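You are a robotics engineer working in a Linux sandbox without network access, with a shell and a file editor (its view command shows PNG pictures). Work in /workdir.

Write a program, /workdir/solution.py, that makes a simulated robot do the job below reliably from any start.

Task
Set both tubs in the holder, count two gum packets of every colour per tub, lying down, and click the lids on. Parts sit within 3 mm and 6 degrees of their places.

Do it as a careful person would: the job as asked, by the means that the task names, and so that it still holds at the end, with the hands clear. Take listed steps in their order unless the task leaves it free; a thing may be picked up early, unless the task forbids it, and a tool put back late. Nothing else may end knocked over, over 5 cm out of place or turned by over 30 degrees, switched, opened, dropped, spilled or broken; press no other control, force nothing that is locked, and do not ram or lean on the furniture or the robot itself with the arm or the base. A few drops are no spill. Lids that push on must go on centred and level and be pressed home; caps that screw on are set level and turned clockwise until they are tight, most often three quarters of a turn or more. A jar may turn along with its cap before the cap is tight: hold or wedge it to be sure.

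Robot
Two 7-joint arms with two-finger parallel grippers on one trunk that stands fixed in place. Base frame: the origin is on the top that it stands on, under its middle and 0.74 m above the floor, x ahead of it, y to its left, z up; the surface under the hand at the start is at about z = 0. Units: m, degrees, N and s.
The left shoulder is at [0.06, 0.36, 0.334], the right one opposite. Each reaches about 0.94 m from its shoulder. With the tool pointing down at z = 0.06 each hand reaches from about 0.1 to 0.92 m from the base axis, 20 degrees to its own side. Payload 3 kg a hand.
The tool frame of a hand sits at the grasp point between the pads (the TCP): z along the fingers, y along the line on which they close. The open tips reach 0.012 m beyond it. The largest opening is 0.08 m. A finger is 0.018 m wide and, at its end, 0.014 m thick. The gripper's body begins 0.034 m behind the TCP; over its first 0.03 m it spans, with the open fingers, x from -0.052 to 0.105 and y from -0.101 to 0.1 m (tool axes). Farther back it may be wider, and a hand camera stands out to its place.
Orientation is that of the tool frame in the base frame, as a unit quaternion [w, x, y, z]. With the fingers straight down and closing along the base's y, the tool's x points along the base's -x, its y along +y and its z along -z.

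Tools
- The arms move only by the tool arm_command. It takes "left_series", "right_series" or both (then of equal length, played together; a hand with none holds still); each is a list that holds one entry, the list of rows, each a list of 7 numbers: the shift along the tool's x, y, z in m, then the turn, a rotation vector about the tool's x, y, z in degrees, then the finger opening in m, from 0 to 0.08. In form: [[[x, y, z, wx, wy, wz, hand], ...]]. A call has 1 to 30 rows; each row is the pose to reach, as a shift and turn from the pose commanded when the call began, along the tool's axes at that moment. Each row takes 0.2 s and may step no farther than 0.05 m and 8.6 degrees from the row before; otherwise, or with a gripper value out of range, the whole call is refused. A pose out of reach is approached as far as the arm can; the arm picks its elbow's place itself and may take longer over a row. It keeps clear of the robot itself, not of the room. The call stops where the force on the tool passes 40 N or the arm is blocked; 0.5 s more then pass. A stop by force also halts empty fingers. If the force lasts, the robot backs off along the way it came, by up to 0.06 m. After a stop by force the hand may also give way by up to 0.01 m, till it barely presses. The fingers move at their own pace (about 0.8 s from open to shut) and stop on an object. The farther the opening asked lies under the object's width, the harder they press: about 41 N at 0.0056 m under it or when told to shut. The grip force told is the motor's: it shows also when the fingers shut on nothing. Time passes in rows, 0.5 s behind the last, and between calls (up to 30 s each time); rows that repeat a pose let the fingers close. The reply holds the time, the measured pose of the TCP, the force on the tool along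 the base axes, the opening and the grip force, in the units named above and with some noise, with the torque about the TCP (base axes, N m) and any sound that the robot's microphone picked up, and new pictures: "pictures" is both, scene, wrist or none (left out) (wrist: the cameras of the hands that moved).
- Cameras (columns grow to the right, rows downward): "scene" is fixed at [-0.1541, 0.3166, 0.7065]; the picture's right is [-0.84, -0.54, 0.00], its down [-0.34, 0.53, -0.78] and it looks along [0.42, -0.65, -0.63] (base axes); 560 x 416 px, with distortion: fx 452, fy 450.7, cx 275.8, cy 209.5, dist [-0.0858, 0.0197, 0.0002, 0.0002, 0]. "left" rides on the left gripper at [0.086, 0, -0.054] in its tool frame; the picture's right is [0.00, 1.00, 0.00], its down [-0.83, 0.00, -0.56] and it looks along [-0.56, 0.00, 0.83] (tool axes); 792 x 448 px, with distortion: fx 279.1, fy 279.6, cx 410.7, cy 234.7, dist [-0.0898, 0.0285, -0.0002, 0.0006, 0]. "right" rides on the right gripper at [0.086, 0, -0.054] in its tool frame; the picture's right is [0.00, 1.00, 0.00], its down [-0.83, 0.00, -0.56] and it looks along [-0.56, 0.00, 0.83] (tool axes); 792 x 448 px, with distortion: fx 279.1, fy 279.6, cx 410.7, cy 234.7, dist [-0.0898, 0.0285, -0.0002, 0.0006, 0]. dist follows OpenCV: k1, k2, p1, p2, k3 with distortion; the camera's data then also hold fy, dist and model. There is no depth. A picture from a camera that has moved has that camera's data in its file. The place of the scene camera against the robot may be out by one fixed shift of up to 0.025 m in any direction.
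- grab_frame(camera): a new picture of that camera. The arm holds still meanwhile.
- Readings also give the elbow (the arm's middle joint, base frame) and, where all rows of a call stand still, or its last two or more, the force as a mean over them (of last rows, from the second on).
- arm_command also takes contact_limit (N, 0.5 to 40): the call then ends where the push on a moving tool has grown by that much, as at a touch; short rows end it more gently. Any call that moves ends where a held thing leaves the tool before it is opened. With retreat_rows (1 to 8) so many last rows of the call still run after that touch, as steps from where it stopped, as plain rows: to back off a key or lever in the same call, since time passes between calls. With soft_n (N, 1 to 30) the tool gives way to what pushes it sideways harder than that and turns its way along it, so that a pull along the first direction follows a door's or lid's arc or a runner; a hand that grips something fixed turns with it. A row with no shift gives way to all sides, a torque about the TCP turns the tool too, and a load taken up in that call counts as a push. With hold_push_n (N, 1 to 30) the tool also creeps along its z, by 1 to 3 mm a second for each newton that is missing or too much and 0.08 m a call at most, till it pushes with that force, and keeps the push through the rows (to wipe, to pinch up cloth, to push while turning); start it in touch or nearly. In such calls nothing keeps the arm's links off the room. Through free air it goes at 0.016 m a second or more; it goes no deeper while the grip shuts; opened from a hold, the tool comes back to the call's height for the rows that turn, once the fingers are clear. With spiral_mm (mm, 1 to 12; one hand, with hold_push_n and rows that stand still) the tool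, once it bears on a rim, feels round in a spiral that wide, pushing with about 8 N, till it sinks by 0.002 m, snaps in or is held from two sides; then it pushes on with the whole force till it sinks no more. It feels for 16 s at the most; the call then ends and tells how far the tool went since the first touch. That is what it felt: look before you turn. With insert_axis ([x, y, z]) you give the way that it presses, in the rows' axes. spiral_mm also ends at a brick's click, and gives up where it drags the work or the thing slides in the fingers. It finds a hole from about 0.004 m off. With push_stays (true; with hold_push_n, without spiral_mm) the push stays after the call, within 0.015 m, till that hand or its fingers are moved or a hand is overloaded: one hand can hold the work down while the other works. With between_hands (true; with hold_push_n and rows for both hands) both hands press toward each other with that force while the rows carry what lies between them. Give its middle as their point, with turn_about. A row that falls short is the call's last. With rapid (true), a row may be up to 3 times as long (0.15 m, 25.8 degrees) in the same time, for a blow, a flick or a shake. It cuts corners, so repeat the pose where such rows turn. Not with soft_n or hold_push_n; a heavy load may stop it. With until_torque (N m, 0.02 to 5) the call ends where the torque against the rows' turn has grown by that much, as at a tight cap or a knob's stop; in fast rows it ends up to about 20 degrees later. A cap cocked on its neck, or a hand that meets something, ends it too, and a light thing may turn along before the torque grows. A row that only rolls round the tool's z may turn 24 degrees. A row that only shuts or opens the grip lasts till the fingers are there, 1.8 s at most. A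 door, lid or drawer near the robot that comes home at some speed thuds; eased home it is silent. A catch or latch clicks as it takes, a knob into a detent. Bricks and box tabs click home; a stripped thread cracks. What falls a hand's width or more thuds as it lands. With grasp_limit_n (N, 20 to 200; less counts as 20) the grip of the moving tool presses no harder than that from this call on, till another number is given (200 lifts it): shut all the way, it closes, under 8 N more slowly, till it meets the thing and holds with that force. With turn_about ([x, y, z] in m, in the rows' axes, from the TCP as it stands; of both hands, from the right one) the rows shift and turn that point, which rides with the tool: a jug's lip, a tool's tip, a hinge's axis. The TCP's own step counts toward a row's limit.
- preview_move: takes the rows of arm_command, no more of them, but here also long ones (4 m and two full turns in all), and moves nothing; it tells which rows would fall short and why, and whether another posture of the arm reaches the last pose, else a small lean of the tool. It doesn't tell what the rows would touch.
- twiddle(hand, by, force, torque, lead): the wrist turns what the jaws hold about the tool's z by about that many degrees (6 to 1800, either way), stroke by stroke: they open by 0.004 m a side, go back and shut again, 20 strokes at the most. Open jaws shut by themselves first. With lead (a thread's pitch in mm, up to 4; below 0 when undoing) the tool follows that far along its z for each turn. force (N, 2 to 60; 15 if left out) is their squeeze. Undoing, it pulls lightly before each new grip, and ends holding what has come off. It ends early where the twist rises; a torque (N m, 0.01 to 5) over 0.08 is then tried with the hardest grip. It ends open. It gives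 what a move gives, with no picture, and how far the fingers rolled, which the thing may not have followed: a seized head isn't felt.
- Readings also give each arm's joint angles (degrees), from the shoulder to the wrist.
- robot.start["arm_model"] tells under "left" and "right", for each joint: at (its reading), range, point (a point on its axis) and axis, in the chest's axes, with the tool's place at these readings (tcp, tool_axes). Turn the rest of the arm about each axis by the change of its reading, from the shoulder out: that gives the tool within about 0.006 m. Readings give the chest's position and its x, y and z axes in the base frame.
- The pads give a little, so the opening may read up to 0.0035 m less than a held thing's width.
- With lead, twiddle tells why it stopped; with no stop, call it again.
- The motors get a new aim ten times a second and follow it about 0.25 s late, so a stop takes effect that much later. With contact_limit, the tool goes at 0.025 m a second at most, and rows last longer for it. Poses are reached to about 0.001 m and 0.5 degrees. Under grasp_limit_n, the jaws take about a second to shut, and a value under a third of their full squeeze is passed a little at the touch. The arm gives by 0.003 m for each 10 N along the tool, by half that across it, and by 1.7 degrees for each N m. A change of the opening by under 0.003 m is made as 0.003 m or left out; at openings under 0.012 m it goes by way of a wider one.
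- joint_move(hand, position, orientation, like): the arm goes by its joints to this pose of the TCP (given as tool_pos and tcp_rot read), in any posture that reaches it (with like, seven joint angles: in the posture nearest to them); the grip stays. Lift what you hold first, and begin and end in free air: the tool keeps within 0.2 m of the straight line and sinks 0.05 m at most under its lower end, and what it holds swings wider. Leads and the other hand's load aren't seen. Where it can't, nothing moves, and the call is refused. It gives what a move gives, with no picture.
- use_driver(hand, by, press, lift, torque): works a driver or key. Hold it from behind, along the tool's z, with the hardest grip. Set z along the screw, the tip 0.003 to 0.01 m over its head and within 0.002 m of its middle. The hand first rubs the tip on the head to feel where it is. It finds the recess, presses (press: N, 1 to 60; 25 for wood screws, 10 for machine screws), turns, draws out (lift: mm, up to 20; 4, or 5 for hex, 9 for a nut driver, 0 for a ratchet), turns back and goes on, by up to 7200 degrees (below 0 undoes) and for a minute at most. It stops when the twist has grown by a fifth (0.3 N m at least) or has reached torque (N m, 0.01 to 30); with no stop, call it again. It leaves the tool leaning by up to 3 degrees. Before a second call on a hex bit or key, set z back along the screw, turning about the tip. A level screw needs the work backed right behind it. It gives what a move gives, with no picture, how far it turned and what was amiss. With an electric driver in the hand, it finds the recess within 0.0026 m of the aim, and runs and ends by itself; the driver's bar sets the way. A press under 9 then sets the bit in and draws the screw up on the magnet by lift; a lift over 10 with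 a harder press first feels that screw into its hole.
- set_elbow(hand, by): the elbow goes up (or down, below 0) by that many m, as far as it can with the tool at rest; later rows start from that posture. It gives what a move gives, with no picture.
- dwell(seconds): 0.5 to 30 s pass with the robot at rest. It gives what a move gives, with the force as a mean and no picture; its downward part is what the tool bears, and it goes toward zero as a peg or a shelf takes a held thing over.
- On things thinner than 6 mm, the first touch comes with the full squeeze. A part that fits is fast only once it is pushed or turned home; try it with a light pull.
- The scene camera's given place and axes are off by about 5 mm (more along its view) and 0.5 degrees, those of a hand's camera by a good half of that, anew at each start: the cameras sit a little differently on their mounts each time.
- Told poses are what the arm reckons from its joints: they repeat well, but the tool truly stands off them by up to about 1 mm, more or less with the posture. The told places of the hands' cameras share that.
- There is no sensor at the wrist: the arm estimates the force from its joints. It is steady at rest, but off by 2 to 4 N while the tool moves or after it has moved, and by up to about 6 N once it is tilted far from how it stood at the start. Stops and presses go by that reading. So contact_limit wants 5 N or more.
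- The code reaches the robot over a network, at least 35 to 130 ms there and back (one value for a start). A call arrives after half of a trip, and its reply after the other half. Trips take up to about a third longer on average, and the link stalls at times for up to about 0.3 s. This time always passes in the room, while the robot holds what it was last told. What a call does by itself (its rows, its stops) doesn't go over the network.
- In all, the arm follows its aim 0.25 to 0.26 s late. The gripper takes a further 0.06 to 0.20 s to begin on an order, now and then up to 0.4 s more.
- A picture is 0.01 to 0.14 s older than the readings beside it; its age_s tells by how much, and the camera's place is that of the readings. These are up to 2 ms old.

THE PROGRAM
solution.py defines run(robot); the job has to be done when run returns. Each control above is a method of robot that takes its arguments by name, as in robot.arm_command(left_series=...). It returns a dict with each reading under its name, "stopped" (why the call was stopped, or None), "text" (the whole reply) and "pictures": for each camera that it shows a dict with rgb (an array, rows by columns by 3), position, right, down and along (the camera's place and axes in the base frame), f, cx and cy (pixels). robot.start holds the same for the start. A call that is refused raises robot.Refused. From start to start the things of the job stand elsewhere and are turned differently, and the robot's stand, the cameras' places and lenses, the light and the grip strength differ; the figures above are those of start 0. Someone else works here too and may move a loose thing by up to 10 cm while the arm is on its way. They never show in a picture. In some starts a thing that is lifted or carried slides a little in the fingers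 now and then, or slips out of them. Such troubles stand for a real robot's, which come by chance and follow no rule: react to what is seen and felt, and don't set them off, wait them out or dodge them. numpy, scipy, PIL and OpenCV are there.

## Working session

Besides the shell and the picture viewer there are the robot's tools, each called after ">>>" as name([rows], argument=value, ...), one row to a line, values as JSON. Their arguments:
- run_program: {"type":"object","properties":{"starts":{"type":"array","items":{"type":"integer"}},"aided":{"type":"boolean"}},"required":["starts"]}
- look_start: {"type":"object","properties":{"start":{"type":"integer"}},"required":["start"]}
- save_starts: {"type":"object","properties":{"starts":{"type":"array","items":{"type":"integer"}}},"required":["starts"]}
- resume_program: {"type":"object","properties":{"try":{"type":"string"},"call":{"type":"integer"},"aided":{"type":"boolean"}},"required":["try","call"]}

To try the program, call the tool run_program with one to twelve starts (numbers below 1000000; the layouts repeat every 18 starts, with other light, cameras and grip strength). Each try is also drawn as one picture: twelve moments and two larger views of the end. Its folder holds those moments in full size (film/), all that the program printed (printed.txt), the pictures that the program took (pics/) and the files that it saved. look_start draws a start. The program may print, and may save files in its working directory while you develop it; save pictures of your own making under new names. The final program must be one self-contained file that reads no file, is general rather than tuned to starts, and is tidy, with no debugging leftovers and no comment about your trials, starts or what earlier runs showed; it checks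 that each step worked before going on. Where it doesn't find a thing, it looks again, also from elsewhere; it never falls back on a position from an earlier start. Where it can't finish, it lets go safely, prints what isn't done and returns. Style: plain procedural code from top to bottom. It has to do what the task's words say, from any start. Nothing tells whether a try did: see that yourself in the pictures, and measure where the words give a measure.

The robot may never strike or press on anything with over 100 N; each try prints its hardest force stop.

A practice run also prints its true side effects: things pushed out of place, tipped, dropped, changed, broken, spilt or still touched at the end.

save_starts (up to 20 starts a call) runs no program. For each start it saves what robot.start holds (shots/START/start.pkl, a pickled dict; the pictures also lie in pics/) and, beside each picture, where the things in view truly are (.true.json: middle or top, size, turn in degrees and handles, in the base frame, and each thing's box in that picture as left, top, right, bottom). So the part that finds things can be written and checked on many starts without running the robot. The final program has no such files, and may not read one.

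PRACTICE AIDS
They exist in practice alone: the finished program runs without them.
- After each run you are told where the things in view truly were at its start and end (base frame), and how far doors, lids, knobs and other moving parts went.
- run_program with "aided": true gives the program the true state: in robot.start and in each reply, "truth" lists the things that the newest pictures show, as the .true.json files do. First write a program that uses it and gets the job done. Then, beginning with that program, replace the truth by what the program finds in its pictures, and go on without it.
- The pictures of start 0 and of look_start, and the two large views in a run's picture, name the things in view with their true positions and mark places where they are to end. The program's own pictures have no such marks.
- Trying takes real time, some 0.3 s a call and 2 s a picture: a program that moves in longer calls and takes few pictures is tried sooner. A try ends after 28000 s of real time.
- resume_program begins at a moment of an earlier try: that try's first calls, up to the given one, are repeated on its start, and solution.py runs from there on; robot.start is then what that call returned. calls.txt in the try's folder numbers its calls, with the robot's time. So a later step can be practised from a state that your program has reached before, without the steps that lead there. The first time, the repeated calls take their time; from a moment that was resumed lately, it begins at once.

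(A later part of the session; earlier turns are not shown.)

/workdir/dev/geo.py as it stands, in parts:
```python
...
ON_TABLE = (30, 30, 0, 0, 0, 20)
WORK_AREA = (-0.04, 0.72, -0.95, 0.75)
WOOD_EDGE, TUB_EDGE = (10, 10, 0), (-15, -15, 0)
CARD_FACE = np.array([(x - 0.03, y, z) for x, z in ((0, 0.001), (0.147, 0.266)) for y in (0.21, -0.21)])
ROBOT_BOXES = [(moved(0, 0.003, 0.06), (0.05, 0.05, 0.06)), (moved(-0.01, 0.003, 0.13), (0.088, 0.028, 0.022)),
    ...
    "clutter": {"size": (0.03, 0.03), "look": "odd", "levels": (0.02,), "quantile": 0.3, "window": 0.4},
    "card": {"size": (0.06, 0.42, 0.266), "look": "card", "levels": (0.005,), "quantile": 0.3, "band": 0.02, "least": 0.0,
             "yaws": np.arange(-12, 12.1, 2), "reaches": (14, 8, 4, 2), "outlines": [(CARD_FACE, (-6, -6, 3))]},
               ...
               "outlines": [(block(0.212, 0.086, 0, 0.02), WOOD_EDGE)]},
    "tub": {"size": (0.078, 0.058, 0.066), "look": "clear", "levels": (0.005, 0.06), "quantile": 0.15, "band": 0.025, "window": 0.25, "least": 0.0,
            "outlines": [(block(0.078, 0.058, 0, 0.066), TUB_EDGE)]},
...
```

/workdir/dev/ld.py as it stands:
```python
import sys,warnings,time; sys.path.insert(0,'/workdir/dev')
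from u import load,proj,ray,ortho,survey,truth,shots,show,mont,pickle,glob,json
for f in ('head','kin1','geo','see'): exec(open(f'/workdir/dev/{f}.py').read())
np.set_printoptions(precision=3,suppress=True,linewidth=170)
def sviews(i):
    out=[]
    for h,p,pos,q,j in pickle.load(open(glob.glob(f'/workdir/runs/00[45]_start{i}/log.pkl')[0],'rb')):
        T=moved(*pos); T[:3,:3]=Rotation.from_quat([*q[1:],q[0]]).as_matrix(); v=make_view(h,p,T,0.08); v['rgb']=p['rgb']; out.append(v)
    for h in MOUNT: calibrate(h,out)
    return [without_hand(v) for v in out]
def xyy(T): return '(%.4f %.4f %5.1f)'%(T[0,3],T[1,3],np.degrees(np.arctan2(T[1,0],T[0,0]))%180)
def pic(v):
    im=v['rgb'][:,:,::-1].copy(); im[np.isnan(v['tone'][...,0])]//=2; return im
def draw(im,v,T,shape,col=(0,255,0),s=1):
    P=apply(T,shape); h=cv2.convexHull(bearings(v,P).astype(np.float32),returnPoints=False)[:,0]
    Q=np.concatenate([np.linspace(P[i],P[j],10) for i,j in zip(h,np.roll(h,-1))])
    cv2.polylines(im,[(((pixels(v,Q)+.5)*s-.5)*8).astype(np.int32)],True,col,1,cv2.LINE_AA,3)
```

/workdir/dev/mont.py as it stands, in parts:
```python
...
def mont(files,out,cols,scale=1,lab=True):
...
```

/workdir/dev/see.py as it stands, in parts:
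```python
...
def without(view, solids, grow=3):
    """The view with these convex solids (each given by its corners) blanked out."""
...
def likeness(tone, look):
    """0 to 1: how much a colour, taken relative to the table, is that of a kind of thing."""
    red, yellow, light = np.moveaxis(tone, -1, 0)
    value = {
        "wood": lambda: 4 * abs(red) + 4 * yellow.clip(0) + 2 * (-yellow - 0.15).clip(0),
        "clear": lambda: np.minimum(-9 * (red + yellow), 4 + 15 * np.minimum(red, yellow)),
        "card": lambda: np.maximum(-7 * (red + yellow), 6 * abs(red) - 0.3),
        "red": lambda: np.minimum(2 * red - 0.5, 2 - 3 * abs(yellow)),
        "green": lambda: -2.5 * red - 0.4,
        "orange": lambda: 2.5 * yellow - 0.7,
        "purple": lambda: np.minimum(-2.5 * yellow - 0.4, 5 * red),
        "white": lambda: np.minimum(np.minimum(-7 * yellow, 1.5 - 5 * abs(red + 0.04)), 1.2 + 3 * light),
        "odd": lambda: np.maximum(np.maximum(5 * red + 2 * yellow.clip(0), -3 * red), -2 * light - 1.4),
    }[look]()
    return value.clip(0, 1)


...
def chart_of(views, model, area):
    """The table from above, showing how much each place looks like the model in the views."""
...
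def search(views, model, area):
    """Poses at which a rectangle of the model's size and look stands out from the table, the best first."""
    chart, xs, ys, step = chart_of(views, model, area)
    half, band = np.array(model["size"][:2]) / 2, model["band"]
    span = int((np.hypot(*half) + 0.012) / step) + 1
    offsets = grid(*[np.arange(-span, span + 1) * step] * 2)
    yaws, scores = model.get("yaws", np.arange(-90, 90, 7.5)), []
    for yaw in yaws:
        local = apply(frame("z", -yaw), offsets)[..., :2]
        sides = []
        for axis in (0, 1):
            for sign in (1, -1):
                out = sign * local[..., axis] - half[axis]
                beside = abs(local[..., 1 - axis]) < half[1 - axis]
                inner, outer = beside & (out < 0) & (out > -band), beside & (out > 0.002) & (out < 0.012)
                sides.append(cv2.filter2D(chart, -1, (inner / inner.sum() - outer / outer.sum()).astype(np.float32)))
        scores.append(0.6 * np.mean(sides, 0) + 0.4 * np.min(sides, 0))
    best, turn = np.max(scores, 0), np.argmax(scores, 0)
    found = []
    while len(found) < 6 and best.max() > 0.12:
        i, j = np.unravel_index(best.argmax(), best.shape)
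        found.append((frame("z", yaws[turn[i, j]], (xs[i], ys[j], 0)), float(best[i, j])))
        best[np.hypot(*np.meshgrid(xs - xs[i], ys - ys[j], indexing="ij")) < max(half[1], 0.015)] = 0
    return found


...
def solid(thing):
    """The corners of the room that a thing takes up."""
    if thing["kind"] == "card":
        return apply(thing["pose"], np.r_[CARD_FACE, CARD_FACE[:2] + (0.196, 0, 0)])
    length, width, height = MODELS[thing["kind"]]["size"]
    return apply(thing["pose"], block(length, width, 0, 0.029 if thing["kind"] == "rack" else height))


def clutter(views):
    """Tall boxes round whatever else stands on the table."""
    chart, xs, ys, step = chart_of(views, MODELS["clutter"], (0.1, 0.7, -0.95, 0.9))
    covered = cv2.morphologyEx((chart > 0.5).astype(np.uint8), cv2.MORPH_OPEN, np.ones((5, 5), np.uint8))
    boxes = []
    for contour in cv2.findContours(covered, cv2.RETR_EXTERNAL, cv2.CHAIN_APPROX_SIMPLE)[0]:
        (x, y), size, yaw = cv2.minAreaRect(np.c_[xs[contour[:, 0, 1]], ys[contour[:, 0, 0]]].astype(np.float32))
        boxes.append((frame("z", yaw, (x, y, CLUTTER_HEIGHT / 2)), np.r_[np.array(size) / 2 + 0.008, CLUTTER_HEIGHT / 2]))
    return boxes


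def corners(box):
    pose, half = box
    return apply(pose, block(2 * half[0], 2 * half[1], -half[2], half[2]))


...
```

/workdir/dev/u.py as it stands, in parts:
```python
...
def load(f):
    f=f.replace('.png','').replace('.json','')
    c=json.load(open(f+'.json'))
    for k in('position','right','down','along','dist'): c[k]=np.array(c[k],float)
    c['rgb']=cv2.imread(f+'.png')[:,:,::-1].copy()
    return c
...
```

View /workdir/v/b.png

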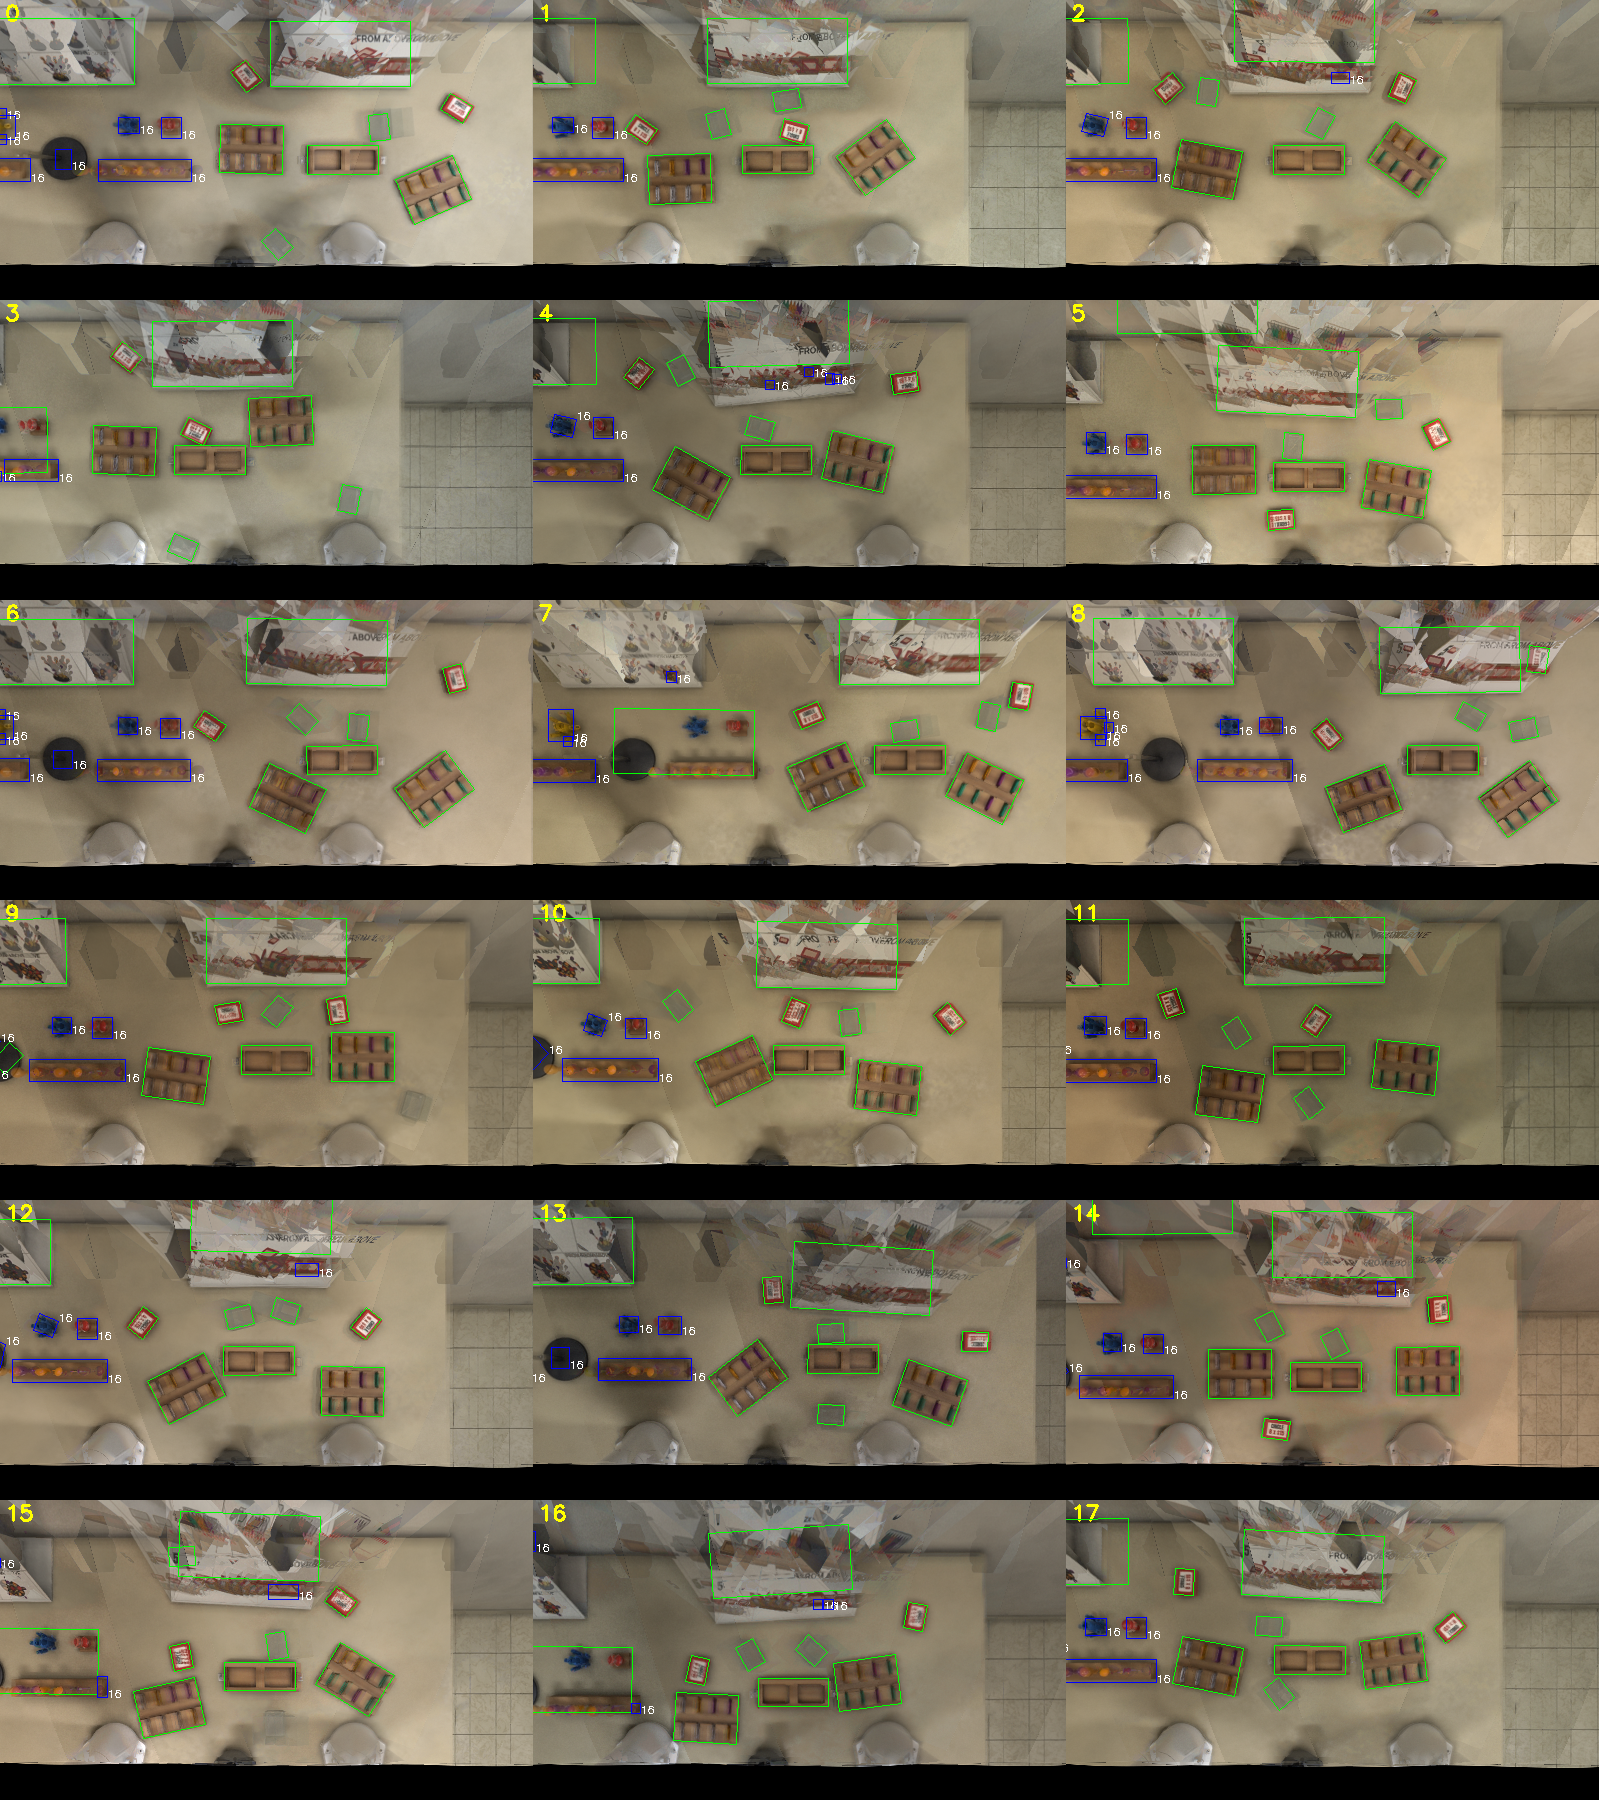

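```bash
cd /workdir && cat > dev/t3.py <<'E'
exec(open('/workdir/dev/ld.py').read())
ims=[]
for i in (2,4,9,14,15,3):
    V=sviews(i); things,cl=pickle.load(open(f'v/w{i}.pkl','rb'))
    V=[without(view, [corners(box) for box in ROBOT_BOXES]) for view in V]
    g=lambda c:np.dstack([(c[::-1,::-1]*255).astype(np.uint8)]*3)
    ims.append(g(chart_of(V,MODELS['card'],WORK_AREA)[0]))
    V=[without(v,[solid(t) for t in things if t['kind']!='tub'],1) for v in V]
    ims.append(g(chart_of(V,MODELS['tub'],WORK_AREA)[0]))
    ims.append(g(chart_of(V,{**MODELS['tub'],'quantile':0.4},WORK_AREA)[0]))
mont(ims,'v/b.png',3)
E
python3 dev/t3.py
```

```text
(no output)
```

View /workdir/v/b.png

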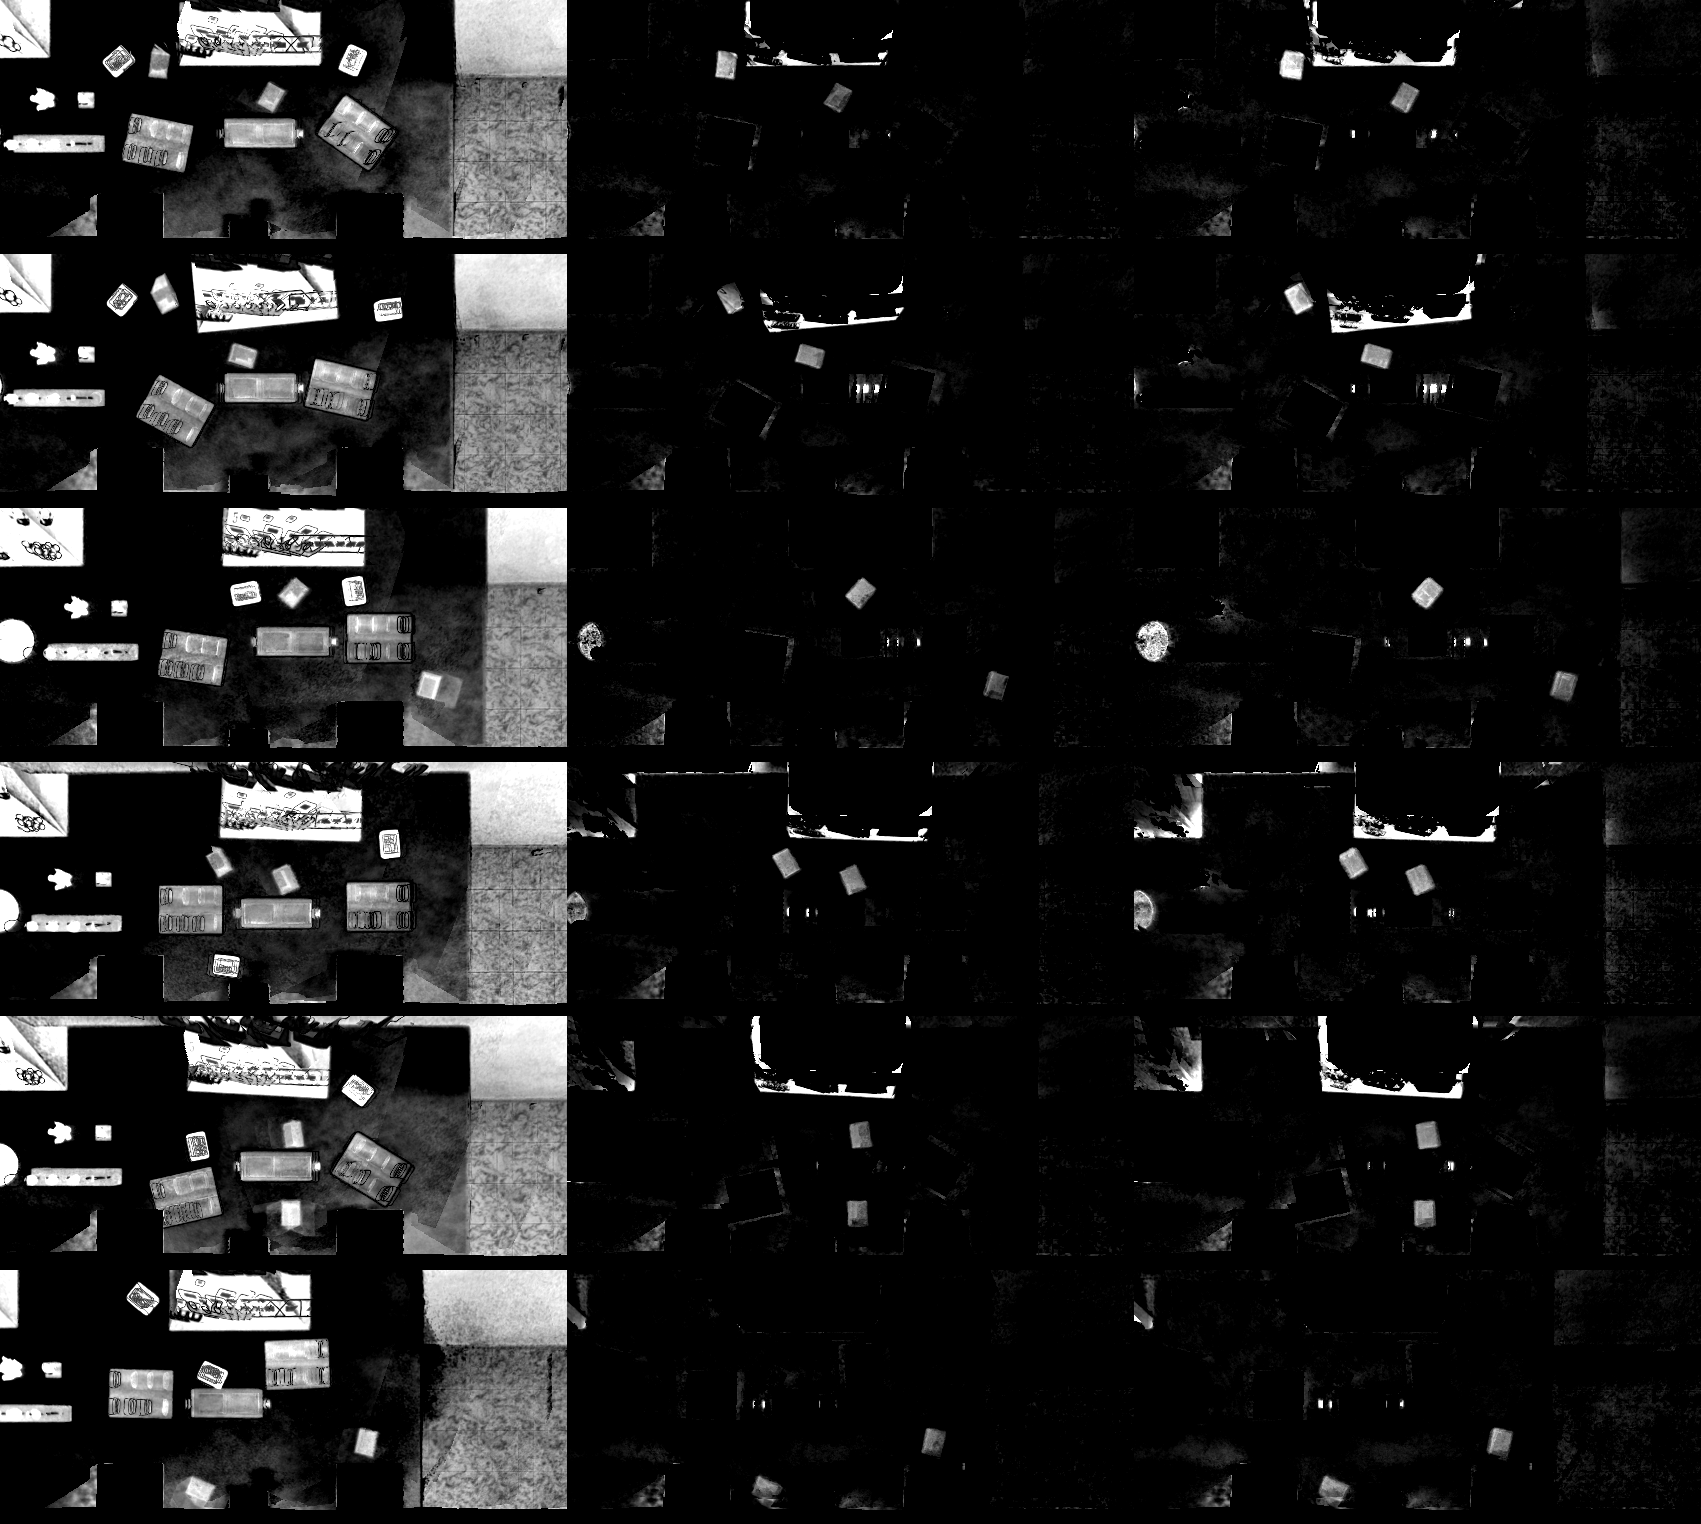

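```bash
cd /workdir && python3 - <<'E'
s=open('dev/see.py').read()
a=s.index('        for axis in (0, 1):'); b=s.index('        scores.append(0.6')
s=s[:a]+'''        for axis, sign in ((0, -1), (1, 1), (1, -1), (0, 1))[:model.get("sides", 4)]:
            out = sign * local[..., axis] - half[axis]
            beside = abs(local[..., 1 - axis]) < half[1 - axis]
            inner, outer = beside & (out < 0) & (out > -band), beside & (out > 0.002) & (out < 0.012)
            sides.append(cv2.filter2D(chart, -1, (inner / inner.sum() - outer / outer.sum()).astype(np.float32)))
'''+s[b:]
s=s.replace('''np.minimum(-9 * (red + yellow), 4 + 15 * np.minimum(red, yellow)),''','''np.minimum(np.minimum(-11 * (red + yellow), 4 + 15 * np.minimum(red, yellow)), 3 + 4 * light),''')
s=s.replace("-2 * light - 1.4)","-2 * light - 1.0)")
open('dev/see.py','w').write(s)
g=open('dev/geo.py').read()
g=g.replace('"size": (0.06, 0.42, 0.266), "look": "card", "levels": (0.005,), "quantile": 0.3, "band": 0.02, "least": 0.0,','"size": (0.12, 0.42, 0.266), "look": "card", "levels": (0.005,), "quantile": 0.3, "band": 0.04, "least": 0.42, "sides": 3,')
g=g.replace('(x - 0.03, y, z)','(x - 0.06, y, z)').replace('"quantile": 0.15','"quantile": 0.35').replace('-0.95, 0.75)','-0.95, 0.9)')
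open('dev/geo.py','w').write(g)
E
time python3 dev/t1.py $(seq 0 17)
```

```text
0: card 0.72 0.63 /   rack 0.79 0.77 / 0.30  holder 0.81 / 0.27  lid 0.81 0.79 / 0.17  tub 0.48 0.48 / 0.29  [-1 1 -1][0 -2 0]
1: card 0.63 0.60 /   rack 0.82 0.66 / 0.27  holder 0.77 / 0.27  lid 0.73 0.64 / 0.42  tub 0.69 0.66 / 0.31  [2 -2 0][4 -4 1]
2: card 0.81 0.65 /   rack 0.78 0.74 / 0.33  holder 0.80 / 0.29  lid 0.86 0.82 / 0.16  tub 0.79 0.57 / 0.20  [1 2 -2][1 -0 1]
3: card 0.91 0.72 /   rack 0.82 0.76 / 0.31  holder 0.74 / 0.25  lid 0.86 0.85 / 0.22  tub 0.48 0.36 / 0.18  [-4 -1 1][-2 0 1]
4: card 0.83 0.63 /   rack 0.86 0.79 / 0.34  holder 0.82 / 0.28  lid 0.85 0.84 / 0.16  tub 0.90 0.66 / 0.39  [0 -1 0][-2 -3 1]
5: card 0.71 0.60 /   rack 0.79 0.74 / 0.33  holder 0.78 / 0.33  lid 0.82 0.79 / 0.19  tub 0.59 0.55 / 0.28  [-2 -3 1][-0 3 -4]
6: card 0.66 0.49 /   rack 0.78 0.70 / 0.31  holder 0.80 / 0.28  lid 0.76 0.63 / 0.15  tub 0.57 0.55 / 0.21  [-0 1 0][-0 2 -2]
7: card 0.75 0.58 /   rack 0.83 0.77 / 0.31  holder 0.79 / 0.28  lid 0.81 0.77 / 0.19  tub 0.64 0.45 / 0.31  [-1 -1 1][1 -3 6]
8: card 0.72 0.67 /   rack 0.82 0.78 / 0.31  holder 0.77 / 0.26  lid 0.88 0.85 /   tub 0.49 0.46 / 0.24  [1 -3 1][1 -4 -1]
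9: card 0.77 0.65 /   rack 0.78 0.77 / 0.33  holder 0.81 / 0.28  lid 0.82 0.77 / 0.19  tub 0.74 0.38 / 0.18  [0 -1 -1][-3 -1 -0]
10: card 0.79 0.57 /   rack 0.79 0.72 / 0.30  holder 0.77 / 0.29  lid 0.89 0.85 / 0.17  tub 0.77 0.50 / 0.15  [1 -0 0][1 -2 3]
11: card 0.75 0.61 /   rack 0.82 0.76 / 0.33  holder 0.82 / 0.30  lid 0.89 0.85 / 0.17  tub 0.79 0.49 / 0.23  [-2 1 1][-3 1 -2]
12: card 0.72 0.62 /   rack 0.76 0.76 / 0.32  holder 0.74 / 0.25  lid 0.86 0.67 / 0.19  tub 0.63 0.59 / 0.40  [-2 4 -1][-1 2 -1]
13: card 0.72 0.62 /   rack 0.79 0.77 / 0.32  holder 0.71 / 0.28  lid 0.87 0.86 / 0.18  tub 0.56 0.48 /   [2 -3 -0][1 -1 -2]
14: card 0.74 0.61 /   rack 0.82 0.70 / 0.28  holder 0.68 / 0.23  lid 0.79 0.62 / 0.19  tub 0.63 0.56 / 0.21  [-0 -3 -2][-2 -0 2]
15: card 0.74 0.61 /   rack 0.80 0.75 / 0.32  holder 0.80 / 0.26  lid 0.90 0.86 / 0.17  tub 0.51 0.50 / 0.15  [-1 -0 0][-3 -0 0]
16: card 0.69 0.65 /   rack 0.82 0.63 / 0.24  holder 0.73 / 0.27  lid 0.82 0.79 / 0.12  tub 0.67 0.64 / 0.10  [0 -2 0][1 -2 -1]
17: card 0.61 0.60 /   rack 0.85 0.73 / 0.31  holder 0.79 / 0.29  lid 0.85 0.66 / 0.17  tub 0.70 0.51 / 0.25  [-2 -2 0][1 -1 2]
real	1m48.635s
user	1m44.565s
sys	0m2.022s
```

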